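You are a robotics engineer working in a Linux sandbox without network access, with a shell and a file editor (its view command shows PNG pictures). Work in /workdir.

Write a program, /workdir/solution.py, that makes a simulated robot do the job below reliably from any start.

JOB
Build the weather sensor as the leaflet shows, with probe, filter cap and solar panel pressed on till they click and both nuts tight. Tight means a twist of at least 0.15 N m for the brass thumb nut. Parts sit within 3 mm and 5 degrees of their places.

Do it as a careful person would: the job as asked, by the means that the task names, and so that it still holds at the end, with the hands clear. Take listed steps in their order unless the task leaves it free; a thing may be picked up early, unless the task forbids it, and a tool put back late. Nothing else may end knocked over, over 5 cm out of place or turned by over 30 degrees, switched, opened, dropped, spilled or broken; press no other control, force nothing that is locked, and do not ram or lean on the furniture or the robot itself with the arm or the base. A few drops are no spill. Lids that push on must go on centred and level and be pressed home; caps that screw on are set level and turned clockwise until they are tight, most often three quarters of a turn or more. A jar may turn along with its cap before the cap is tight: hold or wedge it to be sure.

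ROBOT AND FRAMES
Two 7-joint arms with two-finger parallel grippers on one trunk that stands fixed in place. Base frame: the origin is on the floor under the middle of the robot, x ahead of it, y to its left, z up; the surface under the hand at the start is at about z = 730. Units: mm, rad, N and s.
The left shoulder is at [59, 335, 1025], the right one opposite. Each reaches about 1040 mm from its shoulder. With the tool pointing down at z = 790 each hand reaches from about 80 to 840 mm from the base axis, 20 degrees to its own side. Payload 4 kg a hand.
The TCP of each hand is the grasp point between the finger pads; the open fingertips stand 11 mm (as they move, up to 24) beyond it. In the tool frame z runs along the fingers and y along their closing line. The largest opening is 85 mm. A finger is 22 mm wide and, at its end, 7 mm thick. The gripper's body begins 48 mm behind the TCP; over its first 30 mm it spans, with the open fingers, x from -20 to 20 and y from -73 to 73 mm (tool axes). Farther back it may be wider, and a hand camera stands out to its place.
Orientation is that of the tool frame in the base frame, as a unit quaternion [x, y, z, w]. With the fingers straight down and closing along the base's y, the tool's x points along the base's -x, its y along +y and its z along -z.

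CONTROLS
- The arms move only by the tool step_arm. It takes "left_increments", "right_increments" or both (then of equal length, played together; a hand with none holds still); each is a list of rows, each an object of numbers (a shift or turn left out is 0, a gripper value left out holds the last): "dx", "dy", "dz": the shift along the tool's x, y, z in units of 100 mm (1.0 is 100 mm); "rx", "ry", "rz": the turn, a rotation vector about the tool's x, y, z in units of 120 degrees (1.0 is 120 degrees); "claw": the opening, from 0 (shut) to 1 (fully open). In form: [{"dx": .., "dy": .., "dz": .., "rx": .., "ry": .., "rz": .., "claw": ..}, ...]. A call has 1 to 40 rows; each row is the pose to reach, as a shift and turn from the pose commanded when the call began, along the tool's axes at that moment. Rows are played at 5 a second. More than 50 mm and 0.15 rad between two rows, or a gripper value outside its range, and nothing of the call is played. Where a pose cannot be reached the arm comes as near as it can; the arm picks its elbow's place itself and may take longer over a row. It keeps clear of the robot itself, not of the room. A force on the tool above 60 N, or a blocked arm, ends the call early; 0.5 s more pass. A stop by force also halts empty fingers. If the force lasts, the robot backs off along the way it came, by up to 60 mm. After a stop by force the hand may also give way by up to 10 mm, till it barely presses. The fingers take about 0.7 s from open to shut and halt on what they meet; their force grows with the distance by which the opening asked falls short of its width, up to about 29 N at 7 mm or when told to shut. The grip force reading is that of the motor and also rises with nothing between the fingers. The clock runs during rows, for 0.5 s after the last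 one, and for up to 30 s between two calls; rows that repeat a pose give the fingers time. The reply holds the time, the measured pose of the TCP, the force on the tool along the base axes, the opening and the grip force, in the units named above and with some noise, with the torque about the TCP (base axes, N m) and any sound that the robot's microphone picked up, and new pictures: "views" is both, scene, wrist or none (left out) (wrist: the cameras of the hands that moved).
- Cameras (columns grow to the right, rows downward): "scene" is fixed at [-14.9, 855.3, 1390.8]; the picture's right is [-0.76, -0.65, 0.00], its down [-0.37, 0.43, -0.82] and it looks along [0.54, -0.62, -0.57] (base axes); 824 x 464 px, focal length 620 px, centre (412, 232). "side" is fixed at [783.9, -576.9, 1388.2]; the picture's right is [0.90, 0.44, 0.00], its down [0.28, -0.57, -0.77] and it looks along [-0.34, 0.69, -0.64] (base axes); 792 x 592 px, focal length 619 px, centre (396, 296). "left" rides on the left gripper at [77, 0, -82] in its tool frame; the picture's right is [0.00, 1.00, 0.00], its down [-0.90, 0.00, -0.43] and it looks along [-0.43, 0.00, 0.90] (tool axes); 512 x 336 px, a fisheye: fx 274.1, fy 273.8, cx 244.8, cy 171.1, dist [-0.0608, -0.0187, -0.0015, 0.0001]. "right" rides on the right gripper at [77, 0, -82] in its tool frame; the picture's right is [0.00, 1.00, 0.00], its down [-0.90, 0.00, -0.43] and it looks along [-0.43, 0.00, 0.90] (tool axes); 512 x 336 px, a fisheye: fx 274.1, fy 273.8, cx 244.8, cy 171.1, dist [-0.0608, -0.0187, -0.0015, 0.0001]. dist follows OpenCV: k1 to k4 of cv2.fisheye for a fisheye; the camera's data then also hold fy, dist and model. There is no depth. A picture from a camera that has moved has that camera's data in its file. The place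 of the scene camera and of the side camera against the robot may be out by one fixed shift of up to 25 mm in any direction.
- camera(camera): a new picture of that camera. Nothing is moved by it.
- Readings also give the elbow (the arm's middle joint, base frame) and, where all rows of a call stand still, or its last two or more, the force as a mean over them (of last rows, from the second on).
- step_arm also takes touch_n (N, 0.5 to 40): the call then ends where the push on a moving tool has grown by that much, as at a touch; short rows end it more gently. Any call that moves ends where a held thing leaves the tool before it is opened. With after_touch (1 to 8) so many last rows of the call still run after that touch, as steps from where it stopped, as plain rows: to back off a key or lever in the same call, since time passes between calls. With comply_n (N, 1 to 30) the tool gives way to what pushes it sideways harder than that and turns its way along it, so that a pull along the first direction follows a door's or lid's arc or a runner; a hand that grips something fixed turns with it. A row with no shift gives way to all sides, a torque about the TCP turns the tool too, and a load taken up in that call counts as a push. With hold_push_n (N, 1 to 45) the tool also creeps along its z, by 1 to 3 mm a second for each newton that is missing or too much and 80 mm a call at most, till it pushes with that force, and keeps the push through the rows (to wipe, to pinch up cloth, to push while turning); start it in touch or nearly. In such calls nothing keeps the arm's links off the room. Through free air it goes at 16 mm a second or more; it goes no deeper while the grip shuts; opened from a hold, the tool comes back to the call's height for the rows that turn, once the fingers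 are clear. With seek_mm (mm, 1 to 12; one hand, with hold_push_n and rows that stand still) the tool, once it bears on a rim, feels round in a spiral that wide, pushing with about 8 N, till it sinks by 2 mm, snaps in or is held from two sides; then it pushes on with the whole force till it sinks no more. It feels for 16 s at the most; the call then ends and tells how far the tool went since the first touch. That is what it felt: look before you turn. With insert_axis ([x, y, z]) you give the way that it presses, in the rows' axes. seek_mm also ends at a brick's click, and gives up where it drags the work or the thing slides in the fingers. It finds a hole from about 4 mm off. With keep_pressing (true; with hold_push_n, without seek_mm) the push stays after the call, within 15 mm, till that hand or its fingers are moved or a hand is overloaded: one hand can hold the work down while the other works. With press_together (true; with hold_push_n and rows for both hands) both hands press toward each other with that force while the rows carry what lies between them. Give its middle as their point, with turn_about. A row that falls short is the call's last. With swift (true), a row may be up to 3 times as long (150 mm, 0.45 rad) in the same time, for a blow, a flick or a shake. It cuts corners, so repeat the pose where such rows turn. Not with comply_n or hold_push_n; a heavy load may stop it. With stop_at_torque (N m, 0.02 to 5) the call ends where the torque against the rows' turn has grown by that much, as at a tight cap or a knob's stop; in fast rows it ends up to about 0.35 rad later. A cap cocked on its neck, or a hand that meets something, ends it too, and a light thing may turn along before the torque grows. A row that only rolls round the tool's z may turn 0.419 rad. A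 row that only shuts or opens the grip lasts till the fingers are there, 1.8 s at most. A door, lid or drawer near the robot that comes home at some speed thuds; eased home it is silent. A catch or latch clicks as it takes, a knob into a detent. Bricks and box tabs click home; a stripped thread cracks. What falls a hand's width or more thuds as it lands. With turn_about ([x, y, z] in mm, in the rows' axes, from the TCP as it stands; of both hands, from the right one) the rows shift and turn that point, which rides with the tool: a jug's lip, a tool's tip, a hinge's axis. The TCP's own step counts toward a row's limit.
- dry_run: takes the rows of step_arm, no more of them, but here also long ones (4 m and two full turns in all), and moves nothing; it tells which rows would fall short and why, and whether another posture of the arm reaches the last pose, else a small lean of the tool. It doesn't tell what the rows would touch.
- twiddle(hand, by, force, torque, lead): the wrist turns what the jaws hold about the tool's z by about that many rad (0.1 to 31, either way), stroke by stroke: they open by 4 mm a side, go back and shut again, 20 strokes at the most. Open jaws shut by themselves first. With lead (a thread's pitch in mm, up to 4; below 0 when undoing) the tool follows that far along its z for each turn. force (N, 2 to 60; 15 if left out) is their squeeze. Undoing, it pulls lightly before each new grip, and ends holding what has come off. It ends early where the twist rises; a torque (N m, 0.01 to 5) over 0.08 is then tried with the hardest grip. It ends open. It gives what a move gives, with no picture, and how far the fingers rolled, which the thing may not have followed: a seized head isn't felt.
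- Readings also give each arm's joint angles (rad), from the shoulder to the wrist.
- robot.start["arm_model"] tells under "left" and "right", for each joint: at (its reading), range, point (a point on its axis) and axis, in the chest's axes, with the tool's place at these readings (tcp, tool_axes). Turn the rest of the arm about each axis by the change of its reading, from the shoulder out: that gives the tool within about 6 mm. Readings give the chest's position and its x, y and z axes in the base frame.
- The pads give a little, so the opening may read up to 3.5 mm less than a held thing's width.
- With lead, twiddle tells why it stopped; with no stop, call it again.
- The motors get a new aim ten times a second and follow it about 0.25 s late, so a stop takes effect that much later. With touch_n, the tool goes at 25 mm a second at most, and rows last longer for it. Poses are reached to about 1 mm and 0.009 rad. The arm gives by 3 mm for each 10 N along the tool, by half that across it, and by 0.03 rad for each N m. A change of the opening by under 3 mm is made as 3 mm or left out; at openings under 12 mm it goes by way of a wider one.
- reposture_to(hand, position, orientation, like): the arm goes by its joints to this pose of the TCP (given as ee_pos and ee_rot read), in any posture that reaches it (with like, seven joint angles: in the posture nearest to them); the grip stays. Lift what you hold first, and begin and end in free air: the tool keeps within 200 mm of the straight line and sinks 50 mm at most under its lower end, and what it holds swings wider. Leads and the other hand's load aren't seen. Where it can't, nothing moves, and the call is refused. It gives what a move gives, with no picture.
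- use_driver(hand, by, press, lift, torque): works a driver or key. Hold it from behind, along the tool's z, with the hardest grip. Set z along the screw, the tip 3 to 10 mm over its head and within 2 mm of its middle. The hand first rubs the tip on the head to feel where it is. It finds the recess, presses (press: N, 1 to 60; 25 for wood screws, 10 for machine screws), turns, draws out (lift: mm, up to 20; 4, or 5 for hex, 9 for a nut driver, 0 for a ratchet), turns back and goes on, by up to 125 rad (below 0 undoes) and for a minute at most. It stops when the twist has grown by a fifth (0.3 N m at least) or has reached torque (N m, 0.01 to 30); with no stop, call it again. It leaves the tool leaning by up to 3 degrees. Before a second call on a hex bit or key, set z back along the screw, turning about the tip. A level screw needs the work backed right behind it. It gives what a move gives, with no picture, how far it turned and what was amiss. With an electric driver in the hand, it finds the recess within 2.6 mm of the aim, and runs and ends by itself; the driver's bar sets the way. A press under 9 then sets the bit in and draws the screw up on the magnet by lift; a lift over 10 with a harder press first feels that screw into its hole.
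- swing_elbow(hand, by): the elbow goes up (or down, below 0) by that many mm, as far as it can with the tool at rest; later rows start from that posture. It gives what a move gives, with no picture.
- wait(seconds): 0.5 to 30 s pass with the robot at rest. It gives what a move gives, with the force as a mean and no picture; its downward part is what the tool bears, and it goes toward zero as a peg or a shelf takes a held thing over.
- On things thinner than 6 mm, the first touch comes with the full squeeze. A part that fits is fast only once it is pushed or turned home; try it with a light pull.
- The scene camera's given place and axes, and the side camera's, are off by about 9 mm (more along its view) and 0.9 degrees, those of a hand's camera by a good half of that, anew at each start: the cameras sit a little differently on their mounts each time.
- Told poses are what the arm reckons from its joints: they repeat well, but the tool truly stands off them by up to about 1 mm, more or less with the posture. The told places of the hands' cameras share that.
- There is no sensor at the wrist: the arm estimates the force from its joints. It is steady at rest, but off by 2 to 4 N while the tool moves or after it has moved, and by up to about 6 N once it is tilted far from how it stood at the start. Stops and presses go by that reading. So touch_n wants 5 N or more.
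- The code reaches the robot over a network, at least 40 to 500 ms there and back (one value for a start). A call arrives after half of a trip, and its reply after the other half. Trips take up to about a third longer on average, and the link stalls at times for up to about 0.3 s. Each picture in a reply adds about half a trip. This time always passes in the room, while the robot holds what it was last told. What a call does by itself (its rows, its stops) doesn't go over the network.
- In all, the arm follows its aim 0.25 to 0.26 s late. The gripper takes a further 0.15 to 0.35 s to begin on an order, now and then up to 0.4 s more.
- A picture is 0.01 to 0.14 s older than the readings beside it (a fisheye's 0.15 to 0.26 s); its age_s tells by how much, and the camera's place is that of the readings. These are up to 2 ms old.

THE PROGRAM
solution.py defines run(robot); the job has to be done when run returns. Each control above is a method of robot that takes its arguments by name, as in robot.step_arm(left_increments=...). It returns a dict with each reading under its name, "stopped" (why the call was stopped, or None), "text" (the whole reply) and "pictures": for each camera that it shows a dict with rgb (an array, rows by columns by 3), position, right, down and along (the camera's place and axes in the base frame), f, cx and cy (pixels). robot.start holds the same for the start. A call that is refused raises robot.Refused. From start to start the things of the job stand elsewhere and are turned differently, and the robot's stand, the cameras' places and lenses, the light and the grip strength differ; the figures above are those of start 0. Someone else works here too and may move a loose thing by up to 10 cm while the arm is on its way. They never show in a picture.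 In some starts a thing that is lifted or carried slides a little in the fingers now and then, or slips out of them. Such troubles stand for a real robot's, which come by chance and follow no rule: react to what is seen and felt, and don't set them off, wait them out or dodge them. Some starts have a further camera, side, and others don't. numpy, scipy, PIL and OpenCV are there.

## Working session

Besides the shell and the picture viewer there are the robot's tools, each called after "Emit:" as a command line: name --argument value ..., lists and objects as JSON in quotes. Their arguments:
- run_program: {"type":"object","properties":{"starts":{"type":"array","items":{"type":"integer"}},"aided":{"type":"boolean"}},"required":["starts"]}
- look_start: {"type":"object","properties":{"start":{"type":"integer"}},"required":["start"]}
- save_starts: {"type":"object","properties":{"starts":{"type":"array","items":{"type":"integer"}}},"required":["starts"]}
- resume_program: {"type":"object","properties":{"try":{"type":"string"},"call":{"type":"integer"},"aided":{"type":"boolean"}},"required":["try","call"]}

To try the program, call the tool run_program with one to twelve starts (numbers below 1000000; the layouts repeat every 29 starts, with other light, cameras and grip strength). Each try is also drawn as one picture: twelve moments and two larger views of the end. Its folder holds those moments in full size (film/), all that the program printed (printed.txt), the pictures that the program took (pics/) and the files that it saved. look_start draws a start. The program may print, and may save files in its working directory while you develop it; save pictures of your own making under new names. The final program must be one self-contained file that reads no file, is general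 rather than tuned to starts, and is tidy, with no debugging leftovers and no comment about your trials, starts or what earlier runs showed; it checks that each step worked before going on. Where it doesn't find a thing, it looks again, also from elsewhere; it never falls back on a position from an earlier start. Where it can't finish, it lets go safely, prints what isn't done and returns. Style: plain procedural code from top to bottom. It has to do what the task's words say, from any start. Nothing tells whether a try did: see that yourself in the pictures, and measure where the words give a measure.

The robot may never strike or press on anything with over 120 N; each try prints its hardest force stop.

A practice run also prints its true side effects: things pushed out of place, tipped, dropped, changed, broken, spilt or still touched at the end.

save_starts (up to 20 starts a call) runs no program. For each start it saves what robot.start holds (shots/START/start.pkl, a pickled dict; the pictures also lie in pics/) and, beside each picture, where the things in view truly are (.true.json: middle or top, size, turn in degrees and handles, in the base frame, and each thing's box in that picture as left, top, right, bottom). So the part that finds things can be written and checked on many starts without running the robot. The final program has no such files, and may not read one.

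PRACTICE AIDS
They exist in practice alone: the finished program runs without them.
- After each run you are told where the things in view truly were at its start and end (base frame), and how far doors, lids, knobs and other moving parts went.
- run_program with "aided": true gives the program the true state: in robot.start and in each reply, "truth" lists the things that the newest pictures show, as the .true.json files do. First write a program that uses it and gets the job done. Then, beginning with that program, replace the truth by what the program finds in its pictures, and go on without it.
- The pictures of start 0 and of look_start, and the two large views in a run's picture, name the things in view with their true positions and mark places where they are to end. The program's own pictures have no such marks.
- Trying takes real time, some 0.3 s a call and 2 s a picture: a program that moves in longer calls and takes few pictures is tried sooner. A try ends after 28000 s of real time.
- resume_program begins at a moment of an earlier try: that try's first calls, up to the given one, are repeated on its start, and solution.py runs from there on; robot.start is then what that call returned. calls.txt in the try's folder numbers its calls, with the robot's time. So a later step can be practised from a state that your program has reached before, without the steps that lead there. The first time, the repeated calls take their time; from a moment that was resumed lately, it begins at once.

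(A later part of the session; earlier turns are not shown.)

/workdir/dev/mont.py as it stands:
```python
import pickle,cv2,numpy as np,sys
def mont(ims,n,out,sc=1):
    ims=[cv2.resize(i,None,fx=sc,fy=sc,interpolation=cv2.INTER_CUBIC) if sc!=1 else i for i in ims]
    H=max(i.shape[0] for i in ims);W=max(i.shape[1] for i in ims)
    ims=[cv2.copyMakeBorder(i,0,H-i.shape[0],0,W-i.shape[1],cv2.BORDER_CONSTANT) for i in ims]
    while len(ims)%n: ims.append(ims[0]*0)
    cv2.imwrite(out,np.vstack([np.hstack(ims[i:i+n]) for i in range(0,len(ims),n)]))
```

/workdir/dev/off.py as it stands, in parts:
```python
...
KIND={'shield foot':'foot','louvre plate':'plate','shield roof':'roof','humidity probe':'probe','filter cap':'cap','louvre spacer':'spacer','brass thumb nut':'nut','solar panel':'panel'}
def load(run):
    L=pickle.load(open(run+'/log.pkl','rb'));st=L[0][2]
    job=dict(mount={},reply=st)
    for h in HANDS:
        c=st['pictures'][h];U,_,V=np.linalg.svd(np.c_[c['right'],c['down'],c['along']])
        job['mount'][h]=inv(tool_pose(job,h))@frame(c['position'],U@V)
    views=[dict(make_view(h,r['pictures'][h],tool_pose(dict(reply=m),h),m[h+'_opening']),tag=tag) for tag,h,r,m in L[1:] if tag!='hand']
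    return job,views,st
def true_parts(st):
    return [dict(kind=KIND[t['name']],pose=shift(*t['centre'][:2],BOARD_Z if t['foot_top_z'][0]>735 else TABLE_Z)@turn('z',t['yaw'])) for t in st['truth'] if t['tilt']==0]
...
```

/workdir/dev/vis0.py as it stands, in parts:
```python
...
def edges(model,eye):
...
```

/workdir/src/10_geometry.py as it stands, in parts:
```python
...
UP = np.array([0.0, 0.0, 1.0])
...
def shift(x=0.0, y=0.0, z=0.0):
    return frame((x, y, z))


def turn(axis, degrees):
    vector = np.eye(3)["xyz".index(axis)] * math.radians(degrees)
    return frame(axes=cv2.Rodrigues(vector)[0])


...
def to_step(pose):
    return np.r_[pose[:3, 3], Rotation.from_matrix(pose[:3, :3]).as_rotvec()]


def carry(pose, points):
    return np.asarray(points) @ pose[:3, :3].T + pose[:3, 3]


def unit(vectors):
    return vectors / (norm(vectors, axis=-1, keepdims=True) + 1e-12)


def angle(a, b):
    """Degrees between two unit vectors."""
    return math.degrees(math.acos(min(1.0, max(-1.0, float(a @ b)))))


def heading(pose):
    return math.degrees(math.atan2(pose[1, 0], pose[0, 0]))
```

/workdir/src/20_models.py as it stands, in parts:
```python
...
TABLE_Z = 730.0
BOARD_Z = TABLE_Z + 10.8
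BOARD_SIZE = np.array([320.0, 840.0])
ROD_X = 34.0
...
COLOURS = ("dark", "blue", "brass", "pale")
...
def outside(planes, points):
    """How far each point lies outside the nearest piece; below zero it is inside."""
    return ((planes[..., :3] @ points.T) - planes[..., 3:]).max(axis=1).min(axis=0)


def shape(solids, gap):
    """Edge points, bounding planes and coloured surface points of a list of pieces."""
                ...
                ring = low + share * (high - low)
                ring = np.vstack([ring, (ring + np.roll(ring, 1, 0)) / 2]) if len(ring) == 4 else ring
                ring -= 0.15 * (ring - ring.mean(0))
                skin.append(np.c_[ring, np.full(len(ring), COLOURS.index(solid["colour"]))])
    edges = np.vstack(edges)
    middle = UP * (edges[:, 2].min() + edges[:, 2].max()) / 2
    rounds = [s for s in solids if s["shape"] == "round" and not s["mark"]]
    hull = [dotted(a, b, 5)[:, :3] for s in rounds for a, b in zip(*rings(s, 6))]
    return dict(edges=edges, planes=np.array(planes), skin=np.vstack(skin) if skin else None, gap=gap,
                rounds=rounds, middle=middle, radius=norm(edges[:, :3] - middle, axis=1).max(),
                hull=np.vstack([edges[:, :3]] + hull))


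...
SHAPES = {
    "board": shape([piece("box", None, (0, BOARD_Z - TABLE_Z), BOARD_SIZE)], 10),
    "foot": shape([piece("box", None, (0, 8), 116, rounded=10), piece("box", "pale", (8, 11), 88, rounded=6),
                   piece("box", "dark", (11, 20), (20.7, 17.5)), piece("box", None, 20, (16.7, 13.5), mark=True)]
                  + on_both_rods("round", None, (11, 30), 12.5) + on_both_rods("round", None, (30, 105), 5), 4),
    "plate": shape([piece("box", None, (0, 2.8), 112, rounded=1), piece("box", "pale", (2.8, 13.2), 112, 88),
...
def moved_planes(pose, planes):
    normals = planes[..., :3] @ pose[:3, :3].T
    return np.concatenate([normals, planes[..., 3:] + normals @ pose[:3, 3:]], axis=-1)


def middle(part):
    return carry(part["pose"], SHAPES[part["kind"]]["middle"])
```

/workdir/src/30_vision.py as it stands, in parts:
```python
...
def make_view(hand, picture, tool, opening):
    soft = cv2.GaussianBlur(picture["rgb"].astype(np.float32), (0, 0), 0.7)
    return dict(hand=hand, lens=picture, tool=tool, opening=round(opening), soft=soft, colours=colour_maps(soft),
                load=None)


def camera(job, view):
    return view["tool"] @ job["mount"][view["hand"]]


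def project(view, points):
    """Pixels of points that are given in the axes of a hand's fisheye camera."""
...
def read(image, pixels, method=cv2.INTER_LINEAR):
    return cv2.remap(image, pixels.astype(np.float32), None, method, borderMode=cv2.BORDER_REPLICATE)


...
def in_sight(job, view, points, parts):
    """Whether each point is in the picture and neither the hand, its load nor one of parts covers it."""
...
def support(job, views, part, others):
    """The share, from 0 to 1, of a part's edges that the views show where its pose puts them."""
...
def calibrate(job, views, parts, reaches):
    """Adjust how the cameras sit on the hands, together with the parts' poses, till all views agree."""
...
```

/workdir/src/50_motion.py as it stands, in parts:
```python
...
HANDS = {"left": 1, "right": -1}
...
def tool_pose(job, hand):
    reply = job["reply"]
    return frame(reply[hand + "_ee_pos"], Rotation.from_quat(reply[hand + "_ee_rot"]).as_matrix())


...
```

View /workdir/tmp/a.png

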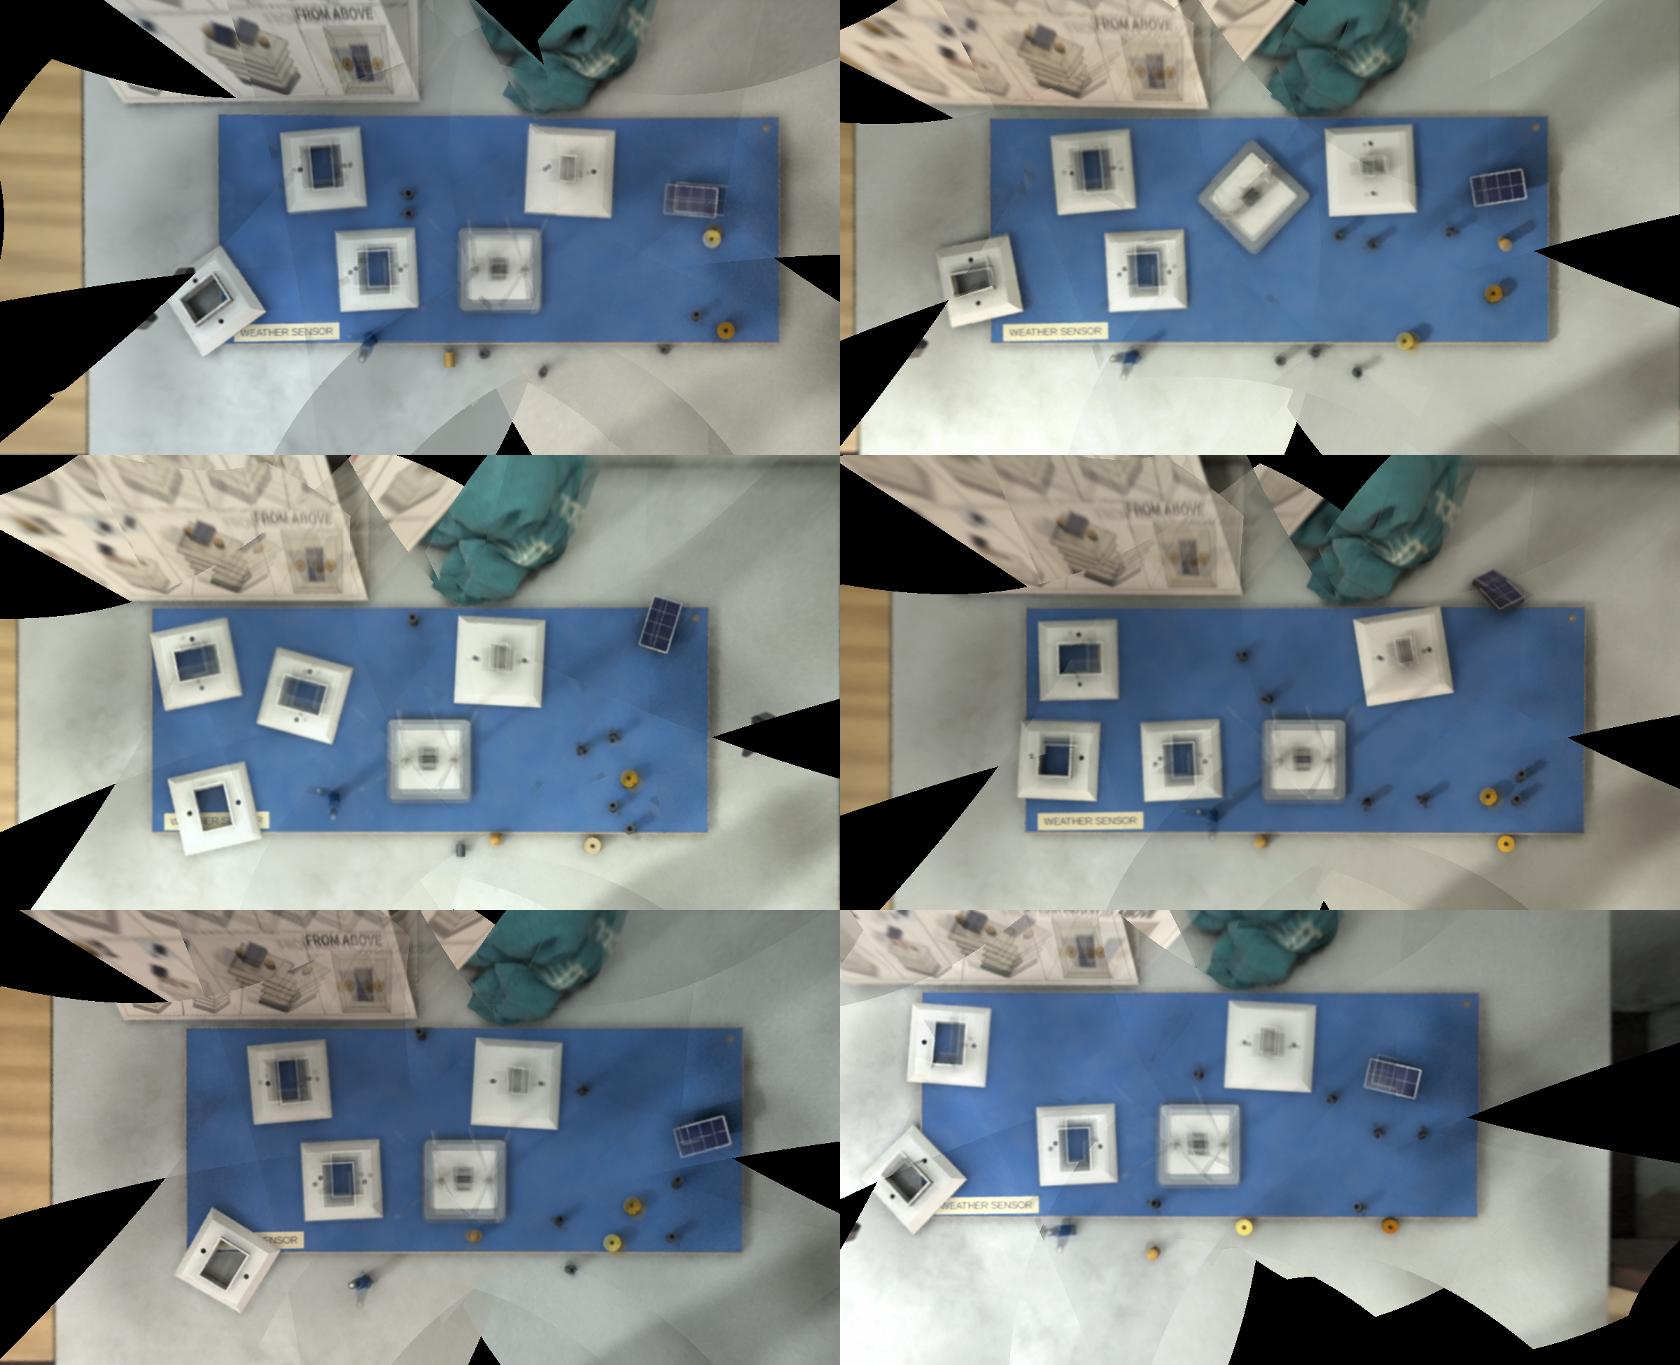

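```bash
cd /workdir && sed -i 's/\[320.0, 840.0\]/[320.0, 796.0]/' src/20_models.py && cat > src/40_finding.py <<'E'
# ---------------------------------------------------------------- finding the parts

PITCH = 2.0
SQUARES = ("foot", "roof", "plate")
LOOSE = [6, 6, 3, 0.3, 0.3, 0.3]
STANDING = [10, 10, 0.05, 0.0005, 0.0005, 0.3]
# The colour that gives a small part away, the height of that patch on the part, and its width.
PATCHES = {"panel": ("dark", 19, 36), "nut": ("brass", 9, 20), "cap": ("brass", 10, 16), "probe": ("dark", 38, 10),
           "spacer": ("dark", 9, 12)}


def grid(centre, size):
    spans = [np.arange(c - s / 2, c + s / 2, PITCH) for c, s in zip(centre[:2], np.broadcast_to(size, 2))]
    return np.dstack(np.meshgrid(*spans, indexing="ij")).astype(np.float32)


def overhead(job, views, area, z, parts, reader):
    """Blend what reader takes from each view into a map of a level area; near views count most."""
    points = np.dstack([area, np.full(area.shape[:2], z)])
    coarse = points[2::5, 2::5]
    total, weights = 0, 0.02
    for view in views:
        seen = in_sight(job, view, coarse.reshape(-1, 3), parts).reshape(coarse.shape[:2])
        seen = cv2.resize(cv2.erode(seen.astype(np.float32), None), area.shape[1::-1])
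        local = carry(inv(camera(job, view)), points).astype(np.float32)
        weight = (seen * (250 / norm(local, axis=2)) ** 4)[..., None]
        total, weights = total + weight * reader(view, project(view, local)), weights + weight
    return total / weights


def colours_at(view, pixels):
    return read(view["colours"], pixels)


def edges_at(view, pixels):
    """Cosine and sine of twice an edge's direction, scaled by how clear the edge is."""
    image = read(view["soft"], pixels)
    by_x, by_y = np.gradient(image, axis=0), np.gradient(image, axis=1)
    strength = (by_x ** 2 + by_y ** 2).sum(2, keepdims=True)
    return np.dstack([(by_y ** 2 - by_x ** 2).sum(2), -2 * (by_x * by_y).sum(2)]) / (strength + 10 ** 2)


def peaks(scores, apart, count):
    """Indices (layer, row, column) of the highest scores that lie some mm apart."""
    best = scores.max(0)
    rows, columns = np.indices(best.shape)
    for _ in range(count):
        row, column = np.unravel_index(best.argmax(), best.shape)
        yield scores[:, row, column].argmax(), row, column
        best = np.where(np.hypot(rows - row, columns - column) * PITCH < apart, -1, best)


def find_board(job, views):
    area = grid((650, 50), (900, 1700))
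    blue = overhead(job, views, area, BOARD_Z, [], colours_at)[..., COLOURS.index("blue")]
    scores = cv2.blur(np.minimum(blue, 0.3), (BOARD_SIZE[::-1] / PITCH).astype(int))
    _, row, column = next(peaks(cv2.GaussianBlur(scores, (0, 0), 4)[None], 0, 1))
    return dict(kind="board", pose=shift(*area[row, column], TABLE_Z))


def ground(job, points):
    """The height of the board or the table under each point."""
    on_board = (abs(carry(inv(job["board"]["pose"]), points)[..., :2]) < BOARD_SIZE / 2).all(-1)
    return np.where(on_board, BOARD_Z, TABLE_Z)


def clearance(parts, points):
    """How far each point is from the nearest of the parts."""
    gaps = np.full(len(points), 100.0)
    for part in parts:
        form = SHAPES[part["kind"]]
        near = norm(points - middle(part), axis=1) < form["radius"] + 40
        gaps[near] = np.minimum(gaps[near], outside(moved_planes(part["pose"], form["planes"]), points[near]))
    return gaps


def nearest_views(job, views, point, count):
    showing = [view for view in views if in_sight(job, view, point[None], [])[0]]
    return sorted(showing, key=lambda view: norm(camera(job, view)[:3, 3] - point))[:count]


def square_guesses(job, views, kind, area, others, count):
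    """Groups of poses, one group for each place where the pictures show the outline of a square part."""
    edge_map = cv2.GaussianBlur(overhead(job, views, area, BOARD_Z, others, edges_at), (0, 0), 1.5)
    outline = SHAPES[kind]["edges"][SHAPES[kind]["edges"][:, 2] == 0]
    yaws, scores = range(0, 90, 5), []
    for yaw in yaws:
        cells = (carry(turn("z", yaw), outline[:, :3]) / PITCH).round().astype(int) + 45
        x, y, _ = carry(turn("z", yaw), outline[:, 3:]).T
        kernels = np.zeros((2, 91, 91), np.float32)
        kernels[:, cells[:, 0], cells[:, 1]] = x * x - y * y, 2 * x * y
        scores.append(sum(cv2.filter2D(edge_map[..., i], -1, kernels[i], borderType=cv2.BORDER_CONSTANT) for i in (0, 1)))
    return [[shift(*area[row, column], BOARD_Z - 2) @ turn("z", yaws[layer] + quarter) for quarter in (0, 90)]
            for layer, row, column in peaks(np.array(scores), 50, count)]


def likeness(job, views, kind, poses):
    """For each pose, how well the views show the part's colours inside its shape and not around it."""
    form, colour = SHAPES[kind], COLOURS.index(PATCHES[kind][0])
    points = np.einsum("hij,nj->hni", poses[:, :3, :3], np.vstack([form["skin"][:, :3], form["halo"]]))
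    points += poses[:, None, :3, 3]
    count = len(form["skin"])
    wanted = np.r_[form["skin"][:, 3], np.full(len(form["halo"]), colour)].astype(int)
    seen = np.array([colours_at(view, project(view, carry(inv(camera(job, view)), points))) for view in views])
    seen = seen[:, :, np.arange(len(wanted)), wanted]
    return seen[..., :count].mean((0, 2)) - seen[..., count:].min(0).mean(1)


@functools.cache
def attitudes(kind):
    """The ways that a small part may stand, lean or lie, each about its patch of colour."""
    spins = (0, 90) if kind in ("probe", "panel") else (0,)
    turns = [turn("z", yaw) @ turn("y", tilt) for tilt in (0, 180) for yaw in range(0, 180, 15 if spins[1:] else 180)]
    turns += [turn("z", yaw) @ turn("y", tilt) @ turn("z", spin)
              for tilt in (25, 55, 90, 125, 155) for yaw in range(0, 360, 20) for spin in spins]
    return np.array(turns) @ shift(z=-PATCHES[kind][1])


def patch_guesses(job, views, kind, area, others, count):
    """Groups of poses, one group for each place where the pictures show the colour of a small part."""
    colour, height, width = PATCHES[kind]
    heights = np.arange(TABLE_Z + 8, BOARD_Z + height + 5, 10)
    scores = []
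    for z in heights:
        patch = overhead(job, views, area, z, others, colours_at)[..., COLOURS.index(colour)] ** 2
        inner, outer = (cv2.GaussianBlur(patch, (0, 0), width * share / PITCH) for share in (0.25, 0.9))
        scores.append(inner - outer)
    groups = []
    for layer, row, column in peaks(np.array(scores), width + 3, count):
        at = np.r_[area[row, column], heights[layer]]
        near = nearest_views(job, views, at, 4)
        if near and scores[layer][row, column] > 0.12:
            nudges = [shift(*(at + width * 0.15 * step)) for step in np.vstack([np.zeros(3), np.eye(3), -np.eye(3)])]
            poses = np.array(nudges)[:, None] @ attitudes(kind)
            likes = likeness(job, near, kind, poses.reshape(-1, 4, 4)).reshape(poses.shape[:2])
            poses, likes = poses[likes.argmax(0), np.arange(likes.shape[1])], likes.max(0)
            tilts = poses[:, 2, 2].round(2)
            groups.append([poses[np.where(tilts == tilt, likes, -9).argmax()] for tilt in np.unique(tilts)
                           if likes[tilts == tilt].max() > likes.max() - 0.15])
    return groups


def settle(job, views, part, others):
    """Fit a part freely; if it seems to stand flat, fit it so. The result has a score."""
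    part = fit(job, views, part, others, LOOSE, (6, 4, 3, 2, 2) if part["kind"] in SQUARES else (3, 3, 2, 2, 1.5))
    part["score"] = support(job, views, part, others)
    level = min((TABLE_Z, BOARD_Z), key=lambda z: abs(z - part["pose"][2, 3]))
    if angle(part["pose"][:3, 2], UP) < 20 and abs(level - part["pose"][2, 3]) < 5:
        flat = dict(part, pose=shift(*middle(part)[:2], level) @ turn("z", heading(part["pose"])))
        flat = fit(job, views, flat, others, STANDING, (3, 2, 1.5))
        flat["score"] = 1.1 * support(job, views, flat, others)
        part = max(part, flat, key=lambda fitted: fitted["score"])
    return part


def find(job, views, kind, count, area, others):
    """The parts of a kind that the views show in an area, the clearest first."""
    guesses = square_guesses if kind in SQUARES else patch_guesses
    found = []
    for poses in guesses(job, views, kind, area, others, count + 4):
        near = nearest_views(job, views, poses[0][:3, 3], 4)
        tries = [settle(job, near, dict(kind=kind, pose=pose), others) for pose in poses]
        for part in tries:
            part["like"] = likeness(job, near, kind, part["pose"][None])[0] if kind in PATCHES else 1
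        found.append(max(tries, key=lambda part: part["score"] * (0.5 + part["like"])))
    return sorted(found, key=lambda part: -part["score"] * part["like"])


E
python - <<'E'
import re
s=open('/workdir/src/20_models.py').read()
s=s.replace('''    return dict(edges=edges, planes=np.array(planes), skin=np.vstack(skin) if skin else None, gap=gap,
                rounds=rounds, middle=middle, radius=norm(edges[:, :3] - middle, axis=1).max(),
                hull=np.vstack([edges[:, :3]] + hull))''','''    hull, planes = np.vstack([edges[:, :3]] + hull), np.array(planes)
    halo = (hull + 3 * unit(hull - middle))[::3]
    return dict(edges=edges, planes=planes, skin=np.vstack(skin) if skin else None, gap=gap, rounds=rounds, hull=hull,
                halo=halo[outside(planes, halo) > 1.5], middle=middle, radius=norm(hull - middle, axis=1).max())''')
open('/workdir/src/20_models.py','w').write(s)
E
cat > dev/t3.py <<'E'
exec(open('/workdir/dev/off.py').read())
for run in sorted(glob.glob('runs/00[56]_*')):
    job,views,st=load(run);P=true_parts(st)
    sv=[make_view(h,st['pictures'][h],tool_pose(job,h),85) for h in HANDS]
    t=time.time()
    b0=find_board(job,sv);b=find_board(job,views);t1=time.time()-t;b1=b['pose'][:2,3].copy()
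    calibrate(job,views,[b],(14,14,10,8,6,4,3,2));m=dict(job['mount'])
    big=[p for p in P if p['kind'] in('foot','plate','roof')];b2=b['pose'][:2,3].copy()
    calibrate(job,views,big+[b],(6,4,3,2,2))
    print(run,b0['pose'][:2,3],b1,b2.round(1),b['pose'][:2,3].round(1),round(heading(b['pose']),2),[(to_step(inv(m[h])@job['mount'][h])*[1,1,1,57,57,57]).round(1) for h in HANDS],round(t1,1))
    job['board']=b;pickle.dump(dict(mount=job['mount'],board=b),open(run+'/cal.pkl','wb'))
E
python dev/t3.py
```

```text
runs/005_start0 [622. 128.] [626. 136.] [623.5 134.5] [622.5 134.7] -0.26 [array([-1.3, -0.9, -5.4,  0. ,  0.2, -0.1]), array([ 1.6,  2.3,  0.8,  0.5, -0.2, -0.5])] 1.3
runs/006_start30 [666.  26.] [674.  32.] [672.1  35.1] [671.6  34.9] -0.15 [array([ 0.2, -1.1, -0.7, -0.2,  0.1, -0.2]), array([ 0.5, -0.5, -1.2, -0. , -0. , -0.2])] 1.3
runs/006_start32 [666. 124.] [672. 132.] [670.8 136.2] [671.  136.4] 0.14 [array([ 1.8,  2.2, -0.6,  0.3, -0.4, -0.1]), array([ 0.8, -0.4, -0.5, -0.1, -0.1,  0. ])] 1.3
runs/006_start34 [618. 136.] [624. 138.] [623.5 135.2] [621.7 135.5] -0.14 [array([-3.1, -1.4, -5.4,  0. ,  0.5, -0.2]), array([ 1.5, -1.7, -0.5, -0.1, -0.3, -0.3])] 1.2
runs/006_start37 [622.  76.] [624.  82.] [620.9  85.1] [620.7  85.1] -0.05 [array([-0.2,  0. ,  1. , -0. , -0. , -0. ]), array([ 0.7,  0.1, -1. ,  0.1, -0.1, -0. ])] 1.2
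runs/006_start38 [674.  84.] [672.  88.] [674.1  85.1] [672.1  85.5] -0.19 [array([-2.6,  0.7, -6.5,  0.4,  0.5, -0.4]), array([-1.2, -3.1,  1.5, -0.4,  0. , -0.4])] 1.2
runs/006_start41 [720. 226.] [724. 228.] [721.6 235.9] [722. 236.] -0.17 [array([-1.5,  0.9, -2.9,  0.5, -0.3,  0.4]), array([ 1. , -0.6,  0.6, -0.1, -0.1, -0. ])] 1.3
runs/006_start42 [622. 174.] [622. 176.] [623.  184.9] [620.6 184.9] 0.0 [array([ 6.2,  2.2, -6.5,  0.4, -0.9, -0.3]), array([-1.5, -0.7, -0.1, -0. ,  0.1, -0.4])] 1.3
runs/006_start45 [626.  84.] [626.  88.] [624.6  85.3] [622.   85.5] -0.13 [array([-3. , -1.9, -3.4, -0. ,  0.9, -0.2]), array([-1.1, -4.3,  0.7, -0.6,  0. , -0.4])] 1.3
runs/006_start49 [624.  78.] [624.  86.] [621.1  85.2] [621.  85.] 0.02 [array([ 1.9, -0.4,  0.1, -0.1, -0.4,  0. ]), array([ 2.4, -1.5, -0.5, -0.2, -0.4, -0.1])] 1.3
runs/006_start50 [624.  88.] [626.  82.] [620.8  85.5] [620.6  85.7] -0.04 [array([-2.1, -1.4,  1.7, -0.2,  0.3,  0.2]), array([-0.4,  0.5,  0.2,  0.1, -0. , -0. ])] 1.3
runs/006_start55 [622.  84.] [626.  86.] [621.2  85.5] [620.9  85.4] 0.07 [array([-0.3, -0.1,  0.3, -0. ,  0.2, -0. ]), array([-0.7, -0.6,  0.5, -0.1,  0. , -0. ])] 1.3
runs/006_start57 [724.  86.] [724.  88.] [723.2  85.1] [722.   85.3] -0.14 [array([-0.1, -1.6, -4.3, -0.1, -0.1, -0.2]), array([-2.4, -2.6,  1.4, -0.4,  0.1, -0.3])] 1.2
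```

```bash
cd /workdir && cat > dev/t4.py <<'E'
exec(open('/workdir/dev/off.py').read())
COUNTS=dict(foot=1,roof=1,plate=3,panel=1,nut=2,cap=1,probe=1,spacer=6)
for run in sorted(glob.glob('runs/00[56]_*'))[int(sys.argv[1])::int(sys.argv[2])]:
    job,views,st=load(run)
    t=time.time()
    b=job['board']=find_board(job,views)
    calibrate(job,views,[b],(14,14,10,8,6,4,3,2))
    area=grid(b['pose'][:2,3],(520,1040));parts=[];print(run)
    for kind,n in COUNTS.items():
        t=time.time()
        F=find(job,views,kind,n,area,parts);out=''
        for i,f in enumerate(F[:n+2]):
            T=min(st['truth'],key=lambda t:norm(middle(f)-t['centre']));d=norm(middle(f)-T['centre'])
            out+=(' ||' if i==n else '')+' [%s %.0f t%.0f/%d s%.2f l%.2f]'%(KIND[T['name']] if d<15 else '-',d,angle(f['pose'][:3,2],UP),T['tilt'],f['score'],f['like'])
        print(' ',kind,'%.1fs'%(time.time()-t),out)
        parts+=F[:n]
        if kind=='plate':
            calibrate(job,views,parts,(6,4,3,3,2,2,2))
            b.update(fit(job,views,b,parts,STANDING))
            pickle.dump(dict(mount=job['mount'],board=b,parts=parts),open(run+'/cal.pkl','wb'))
E
python dev/t4.py 0 4 > tmp/o1.txt & python dev/t4.py 1 4 > tmp/o2.txt; wait; cat tmp/o1.txt tmp/o2.txt
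```

```text
runs/005_start0
  foot 2.6s  [foot 3 t0/0 s0.53 l1.00] || [- 43 t0/7 s0.21 l1.00] [- 37 t2/0 s0.20 l1.00]
  roof 2.5s  [roof 2 t0/0 s0.45 l1.00] || [plate 8 t5/7 s0.28 l1.00] [plate 9 t0/0 s0.28 l1.00]
  plate 3.0s  [plate 3 t2/0 s0.50 l1.00] [plate 3 t0/0 s0.46 l1.00] [plate 2 t6/7 s0.45 l1.00] || [- 92 t0/0 s0.22 l1.00] [- 115 t1/0 s0.19 l1.00]
  panel 3.9s  [- 15 t51/51 s0.27 l0.47] || [- 153 t125/0 s0.20 l0.50] [- 19 t124/51 s0.16 l0.41]
  nut 2.5s  [nut 1 t0/0 s0.85 l0.68] [nut 2 t0/0 s0.69 l0.67] || [cap 2 t83/0 s0.18 l0.61]
  cap 2.0s  [cap 1 t0/0 s0.53 l0.67]
  probe 6.2s  [probe 1 t0/0 s0.45 l0.61] || [- 18 t59/0 s0.14 l0.82] [- 24 t4/0 s0.16 l0.68]
  spacer 4.5s  [spacer 1 t0/0 s0.70 l0.65] [spacer 1 t0/0 s0.78 l0.52] [spacer 2 t180/0 s0.66 l0.58] [spacer 0 t0/0 s0.67 l0.52] [- 22 t132/51 s0.41 l0.58] [spacer 9 t4/0 s0.25 l0.54] || [- 125 t96/51 s0.22 l0.61] [- 36 t97/51 s0.22 l0.47]
runs/006_start37
  foot 2.3s  [foot 1 t0/0 s0.68 l1.00] || [- 40 t0/0 s0.28 l1.00] [- 41 t0/0 s0.25 l1.00]
  roof 2.2s  [roof 1 t0/0 s0.70 l1.00] || [plate 13 t0/0 s0.31 l1.00] [plate 6 t2/0 s0.30 l1.00]
  plate 3.0s  [plate 1 t0/0 s0.75 l1.00] [plate 0 t0/0 s0.70 l1.00] [plate 1 t0/0 s0.68 l1.00] || [- 63 t0/0 s0.24 l1.00] [- 65 t3/0 s0.23 l1.00]
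  panel 3.9s  [panel 6 t121/25 s0.23 l0.65] || [- 127 t128/0 s0.24 l0.44] [- 147 t126/0 s0.21 l0.49]
  nut 2.3s  [nut 1 t0/0 s0.81 l0.74] [nut 1 t0/0 s0.81 l0.73] || [cap 3 t91/0 s0.21 l0.63]
  cap 2.1s  [cap 1 t0/0 s0.66 l0.80] || [nut 7 t128/0 s0.28 l0.83]
  probe 5.8s  [- 17 t22/0 s0.15 l0.81] || [spacer 12 t153/0 s0.14 l0.82] [- 18 t25/0 s0.12 l0.81]
  spacer 5.0s  [spacer 1 t0/0 s0.61 l0.74] [spacer 1 t0/0 s0.63 l0.68] [spacer 1 t0/0 s0.63 l0.66] [spacer 1 t0/0 s0.54 l0.76] [spacer 0 t0/0 s0.65 l0.56] [- 117 t55/0 s0.20 l0.64] || [- 105 t148/0 s0.19 l0.64] [- 33 t0/25 s0.22 l0.44]
runs/006_start45
  foot 2.3s  [foot 2 t0/0 s0.34 l1.00] || [- 39 t1/0 s0.18 l1.00] [- 43 t0/6 s0.17 l1.00]
  roof 2.3s  [roof 3 t1/0 s0.48 l1.00] || [plate 11 t0/0 s0.31 l1.00] [plate 10 t0/0 s0.30 l1.00]
  plate 2.7s  [plate 4 t0/0 s0.57 l1.00] [plate 2 t1/0 s0.55 l1.00] [plate 3 t5/6 s0.36 l1.00] || [- 112 t0/6 s0.23 l1.00] [- 221 t0/0 s0.22 l1.00]
  panel 3.8s  [panel 7 t4/0 s0.44 l0.49] || [- 126 t124/0 s0.28 l0.43] [- 133 t126/0 s0.21 l0.54]
  nut 2.7s  [nut 1 t0/0 s0.74 l0.71] [nut 1 t0/0 s0.44 l0.50] || [cap 5 t90/0 s0.15 l0.45]
  cap 2.4s  [cap 1 t0/0 s0.64 l0.60] || [nut 4 t0/0 s0.31 l0.49]
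  probe 6.0s  [spacer 11 t4/0 s0.18 l0.86] || [- 18 t3/0 s0.18 l0.75] [- 18 t2/0 s0.16 l0.77]
  spacer 4.5s  [spacer 1 t0/0 s0.63 l0.64] [spacer 1 t0/0 s0.61 l0.64] [spacer 1 t0/0 s0.57 l0.69] [spacer 3 t177/0 s0.62 l0.50] [spacer 1 t0/0 s0.65 l0.45] [- 123 t85/0 s0.21 l0.63] || [- 31 t63/0 s0.21 l0.55] [- 123 t0/0 s0.18 l0.49]
runs/006_start57
  foot 2.5s  [foot 2 t0/0 s0.41 l1.00] || [- 38 t0/0 s0.22 l1.00] [- 41 t0/2 s0.22 l1.00]
  roof 2.4s  [roof 1 t0/0 s0.50 l1.00] || [plate 7 t0/2 s0.31 l1.00] [plate 5 t0/0 s0.29 l1.00]
  plate 2.9s  [plate 5 t2/0 s0.48 l1.00] [plate 3 t3/2 s0.46 l1.00] [plate 3 t0/0 s0.39 l1.00] || [- 116 t2/0 s0.20 l1.00] [- 36 t1/0 s0.20 l1.00]
  panel 4.0s  [panel 2 t0/0 s0.58 l0.61] || [- 81 t126/0 s0.23 l0.52] [- 25 t163/0 s0.20 l0.52]
  nut 2.4s  [nut 0 t0/0 s0.74 l0.72] [nut 1 t0/0 s0.77 l0.62] || [cap 2 t98/0 s0.22 l0.55]
  cap 2.2s  [cap 1 t0/0 s0.71 l0.57] || [nut 11 t23/0 s0.30 l0.75]
  probe 5.4s  [- 15 t85/0 s0.13 l0.86] || [- 19 t23/0 s0.14 l0.75] [- 18 t24/0 s0.12 l0.76]
  spacer 4.5s  [spacer 0 t0/0 s0.49 l0.55] [spacer 0 t0/0 s0.54 l0.47] [spacer 6 t179/0 s0.40 l0.54] [- 69 t113/0 s0.31 l0.66] [spacer 4 t151/90 s0.28 l0.40] [- 79 t46/0 s0.18 l0.59] || [- 84 t52/0 s0.18 l0.47] [- 87 t36/0 s0.15 l0.55]
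runs/006_start30
  foot 2.4s  [foot 2 t0/0 s0.65 l1.00] || [- 42 t0/0 s0.33 l1.00] [- 29 t0/0 s0.29 l1.00]
  roof 2.6s  [roof 1 t0/0 s0.69 l1.00] || [plate 9 t0/0 s0.33 l1.00] [plate 9 t0/0 s0.29 l1.00]
  plate 2.9s  [plate 3 t0/0 s0.71 l1.00] [plate 4 t1/0 s0.66 l1.00] [plate 5 t6/7 s0.56 l1.00] || [- 97 t0/0 s0.24 l1.00] [- 47 t1/0 s0.23 l1.00]
  panel 3.8s  [- 141 t129/0 s0.26 l0.52] || [- 201 t25/0 s0.34 l0.32] [- 146 t177/0 s0.23 l0.45]
  nut 3.2s  [nut 1 t0/0 s0.67 l0.69] [nut 1 t0/0 s0.71 l0.61] || [cap 3 t86/90 s0.35 l0.74] [- 164 t118/0 s0.22 l0.21]
  cap 2.7s  [cap 3 t89/90 s0.58 l0.79] || [- 164 t9/0 s0.21 l0.19] [- 149 t0/0 s0.17 l0.18]
  probe 6.5s  [probe 2 t0/0 s0.49 l0.74] || [- 17 t3/0 s0.18 l0.74] [spacer 15 t88/0 s0.14 l0.89]
  spacer 4.2s  [spacer 3 t1/0 s0.64 l0.74] [spacer 3 t2/0 s0.65 l0.59] [spacer 3 t2/0 s0.62 l0.59] [spacer 1 t0/0 s0.55 l0.61] [spacer 1 t0/0 s0.54 l0.60] [- 139 t98/0 s0.37 l0.69] || [- 118 t37/0 s0.22 l0.59] [- 127 t120/0 s0.23 l0.32]
runs/006_start38
  foot 2.0s  [foot 3 t0/0 s0.43 l1.00] || [- 41 t0/0 s0.21 l1.00] [- 40 t2/0 s0.20 l1.00]
  roof 2.1s  [roof 1 t0/0 s0.49 l1.00] || [plate 7 t0/0 s0.31 l1.00] [plate 8 t3/0 s0.26 l1.00]
  plate 2.7s  [plate 4 t2/0 s0.50 l1.00] [plate 5 t1/0 s0.43 l1.00] [plate 7 t2/7 s0.36 l1.00] || [- 92 t0/0 s0.23 l1.00] [- 96 t1/0 s0.21 l1.00]
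  panel 4.0s  [panel 8 t0/0 s0.35 l0.50] || [- 96 t153/0 s0.27 l0.49] [- 141 t128/0 s0.25 l0.45]
  nut 2.2s  [nut 1 t0/0 s0.78 l0.67] [nut 2 t0/0 s0.75 l0.67] || [cap 1 t92/0 s0.20 l0.52]
  cap 2.0s  [cap 1 t0/0 s0.70 l0.62]
  probe 5.8s  [- 17 t5/0 s0.19 l0.71] || [- 17 t25/0 s0.16 l0.81] [- 16 t22/0 s0.14 l0.81]
  spacer 4.5s  [spacer 1 t0/0 s0.60 l0.72] [spacer 1 t0/0 s0.62 l0.70] [spacer 1 t0/0 s0.69 l0.55] [spacer 2 t1/0 s0.53 l0.69] [spacer 1 t0/0 s0.58 l0.59] [- 104 t151/0 s0.23 l0.53] || [- 144 t68/0 s0.18 l0.65] [- 129 t22/0 s0.17 l0.62]
runs/006_start49
  foot 2.2s  [foot 1 t0/0 s0.67 l1.00] || [- 29 t0/0 s0.27 l1.00] [- 43 t3/8 s0.23 l1.00]
  roof 2.2s  [roof 1 t0/0 s0.65 l1.00] || [plate 9 t0/0 s0.37 l1.00] [plate 8 t0/0 s0.34 l1.00]
  plate 2.6s  [plate 1 t0/0 s0.81 l1.00] [plate 0 t0/0 s0.76 l1.00] [plate 3 t3/8 s0.43 l1.00] || [- 34 t1/0 s0.22 l1.00] [- 113 t5/8 s0.21 l1.00]
  panel 4.0s  [panel 1 t0/0 s0.66 l0.54] || [- 32 t26/0 s0.29 l0.54] [- 132 t129/0 s0.23 l0.47]
  nut 2.5s  [nut 6 t4/180 s0.69 l0.71] [nut 1 t0/0 s0.73 l0.68] || [cap 3 t54/90 s0.26 l0.74] [- 194 t48/0 s0.23 l0.09]
  cap 2.5s  [cap 2 t87/90 s0.35 l0.79] || [nut 6 t49/180 s0.36 l0.69] [- 188 t0/0 s0.19 l0.08]
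  probe 5.9s  [- 20 t92/0 s0.18 l0.79] || [spacer 12 t3/0 s0.17 l0.77] [spacer 13 t154/0 s0.13 l0.77]
  spacer 4.8s  [spacer 0 t0/0 s0.61 l0.71] [spacer 1 t0/0 s0.61 l0.70] [spacer 0 t0/0 s0.67 l0.54] [spacer 0 t0/0 s0.66 l0.52] [spacer 6 t178/0 s0.38 l0.48] [- 121 t53/0 s0.26 l0.64] || [- 165 t155/0 s0.24 l0.52] [spacer 5 t171/90 s0.28 l0.44]
```

```bash
cd /workdir && python dev/t4.py 2 4 > tmp/o3.txt & cd /workdir; python dev/t4.py 3 4 > tmp/o4.txt; wait; cat >> dev/off.py <<'E'
def loadc(run):
    job,views,st=load(run);c=pickle.load(open(run+'/cal.pkl','rb'));job.update(c);return job,views,st
def crop(job,v,at,r,size=110,im=None):
    L=carry(inv(camera(job,v)),np.array(at,float));u=project(v,L);s=size/(2*r*274/norm(L))
    M=np.array([[s,0,size/2-s*u[0]],[0,s,size/2-s*u[1]]])
    return cv2.warpAffine(np.ascontiguousarray(v['lens']['rgb'][:,:,::-1]) if im is None else im,M,(size,size),flags=cv2.INTER_CUBIC)
E
cat > dev/t5.py <<'E'
exec(open('/workdir/dev/off.py').read())
ims=[]
for run in sorted(glob.glob('runs/00[56]_*')):
    job,views,st=loadc(run)
    sp=[t for t in st['truth'] if KIND[t['name']]=='spacer'];sp=max(sp,key=lambda t:t['tilt']-t['centre'][2])
    for t,r in [(t,30) for t in st['truth'] if KIND[t['name']]=='probe']+[(sp,20)]+[(t,50) for t in st['truth'] if KIND[t['name']]=='panel']:
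        for v in nearest_views(job,views,np.array(t['centre'],float),3 if r!=50 else 2):
            ims+=[crop(job,v,t['centre'],r),crop(job,v,t['centre'],r,im=(v['colours'][...,[1,0,2]]*255).astype(np.uint8))]
mont(ims,16,'tmp/a.png')
E
python dev/t5.py
```

```text
(no output)
```

View /workdir/tmp/a.png

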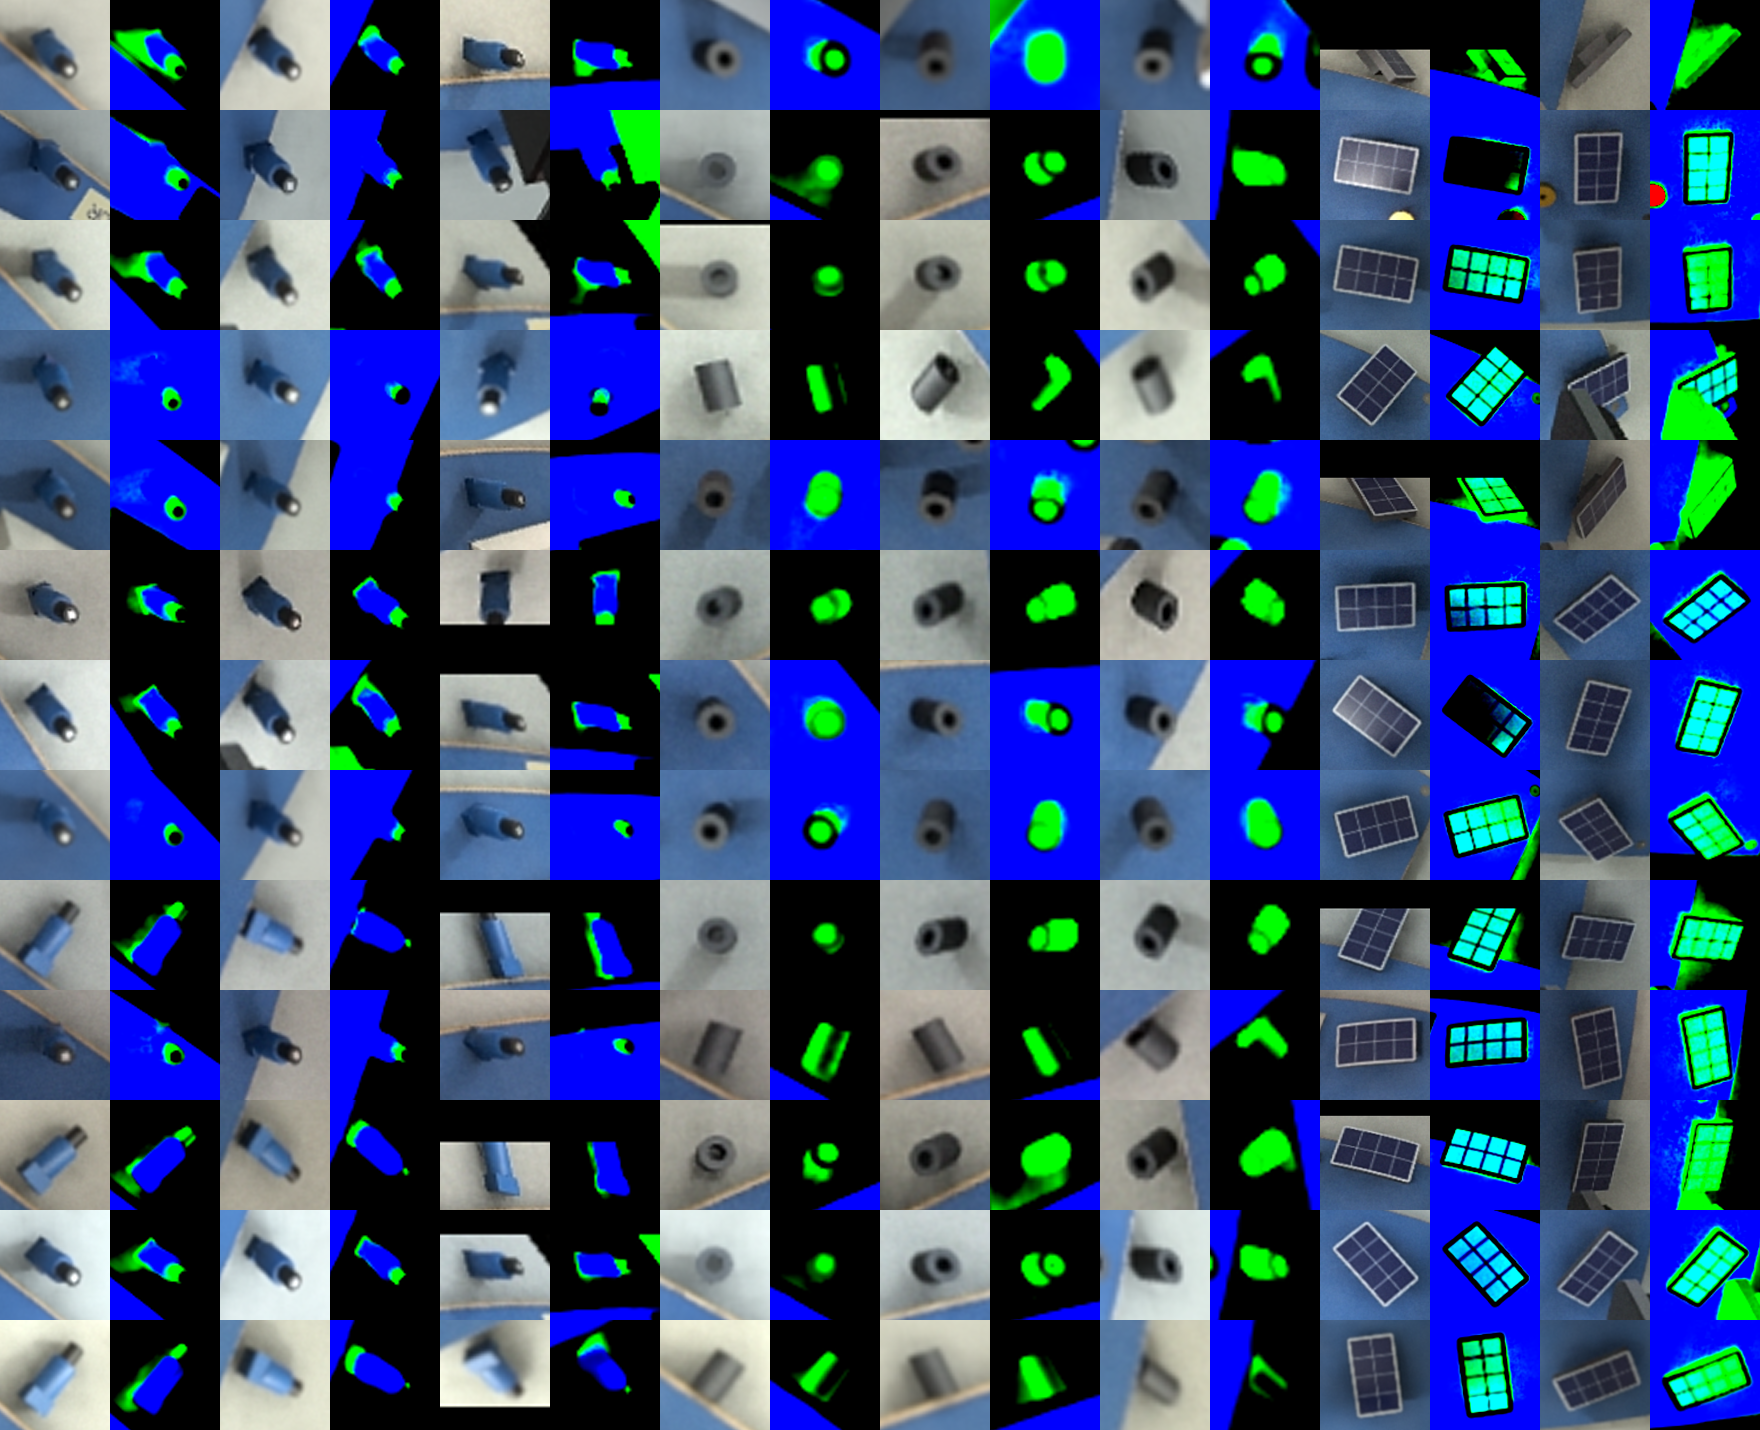

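```bash
cd /workdir && cat > dev/t6.py <<'E'
exec(open('/workdir/dev/off.py').read())
ims=[]
for run in ['runs/006_start45','runs/006_start50','runs/006_start57']:
    job,views,st=loadc(run)
    t=[t for t in st['truth'] if KIND[t['name']]=='probe'][0];print(t)
    at=np.array(t['centre'],float)
    for v in nearest_views(job,views,at,4)[:3]:
        s=np.arange(-30,30,.2);x,y=np.meshgrid(at[0]+s,at[1]+s,indexing='ij');G=np.dstack([x,y,x*0+738])
        im=read(v['lens']['rgb'],project(v,carry(inv(camera(job,v)),G)),cv2.INTER_CUBIC)[...,::-1].copy()
        im[::25,::25]=(0,0,255);ims.append(im);print((camera(job,v)[:3,3]-at).round())
mont(ims,3,'tmp/a.png',1.5)
import json
for s in (2,6,16,4):
  for t in pickle.load(open('shots/%d/start.pkl'%s,'rb')).get('truth',[]) or json.load(open(glob.glob('shots/%d/**/*scene*.true.json'%s,recursive=True)[0])):
    if isinstance(t,dict) and ('probe' in t['name'] or (s==2 and ('nut' in t['name'] or 'panel' in t['name'] or 'cap' in t['name']))):print(t)
E
python dev/t6.py
```

```text
{'name': 'humidity probe', 'centre': [435.0, 234.0, 738.0], 'size': [16.0, 16.0, 44.0], 'yaw': -91.0, 'tilt': 90, 'foot_top_z': [730.0, 746.0]}
[  19. -131.  265.]
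[215. -32. 264.]
[   4. -235.  284.]
{'name': 'humidity probe', 'centre': [428.0, 230.0, 738.0], 'size': [16.0, 16.0, 44.0], 'yaw': -101.0, 'tilt': 90, 'foot_top_z': [730.0, 746.0]}
[  27. -112.  273.]
[219. -15. 272.]
[  20. -222.  272.]
{'name': 'humidity probe', 'centre': [526.0, 221.0, 738.0], 'size': [16.0, 16.0, 44.0], 'yaw': -90.0, 'tilt': 90, 'foot_top_z': [730.0, 746.0]}
[  30. -121.  261.]
[221. -16. 262.]
[ 233. -142.  276.]
```

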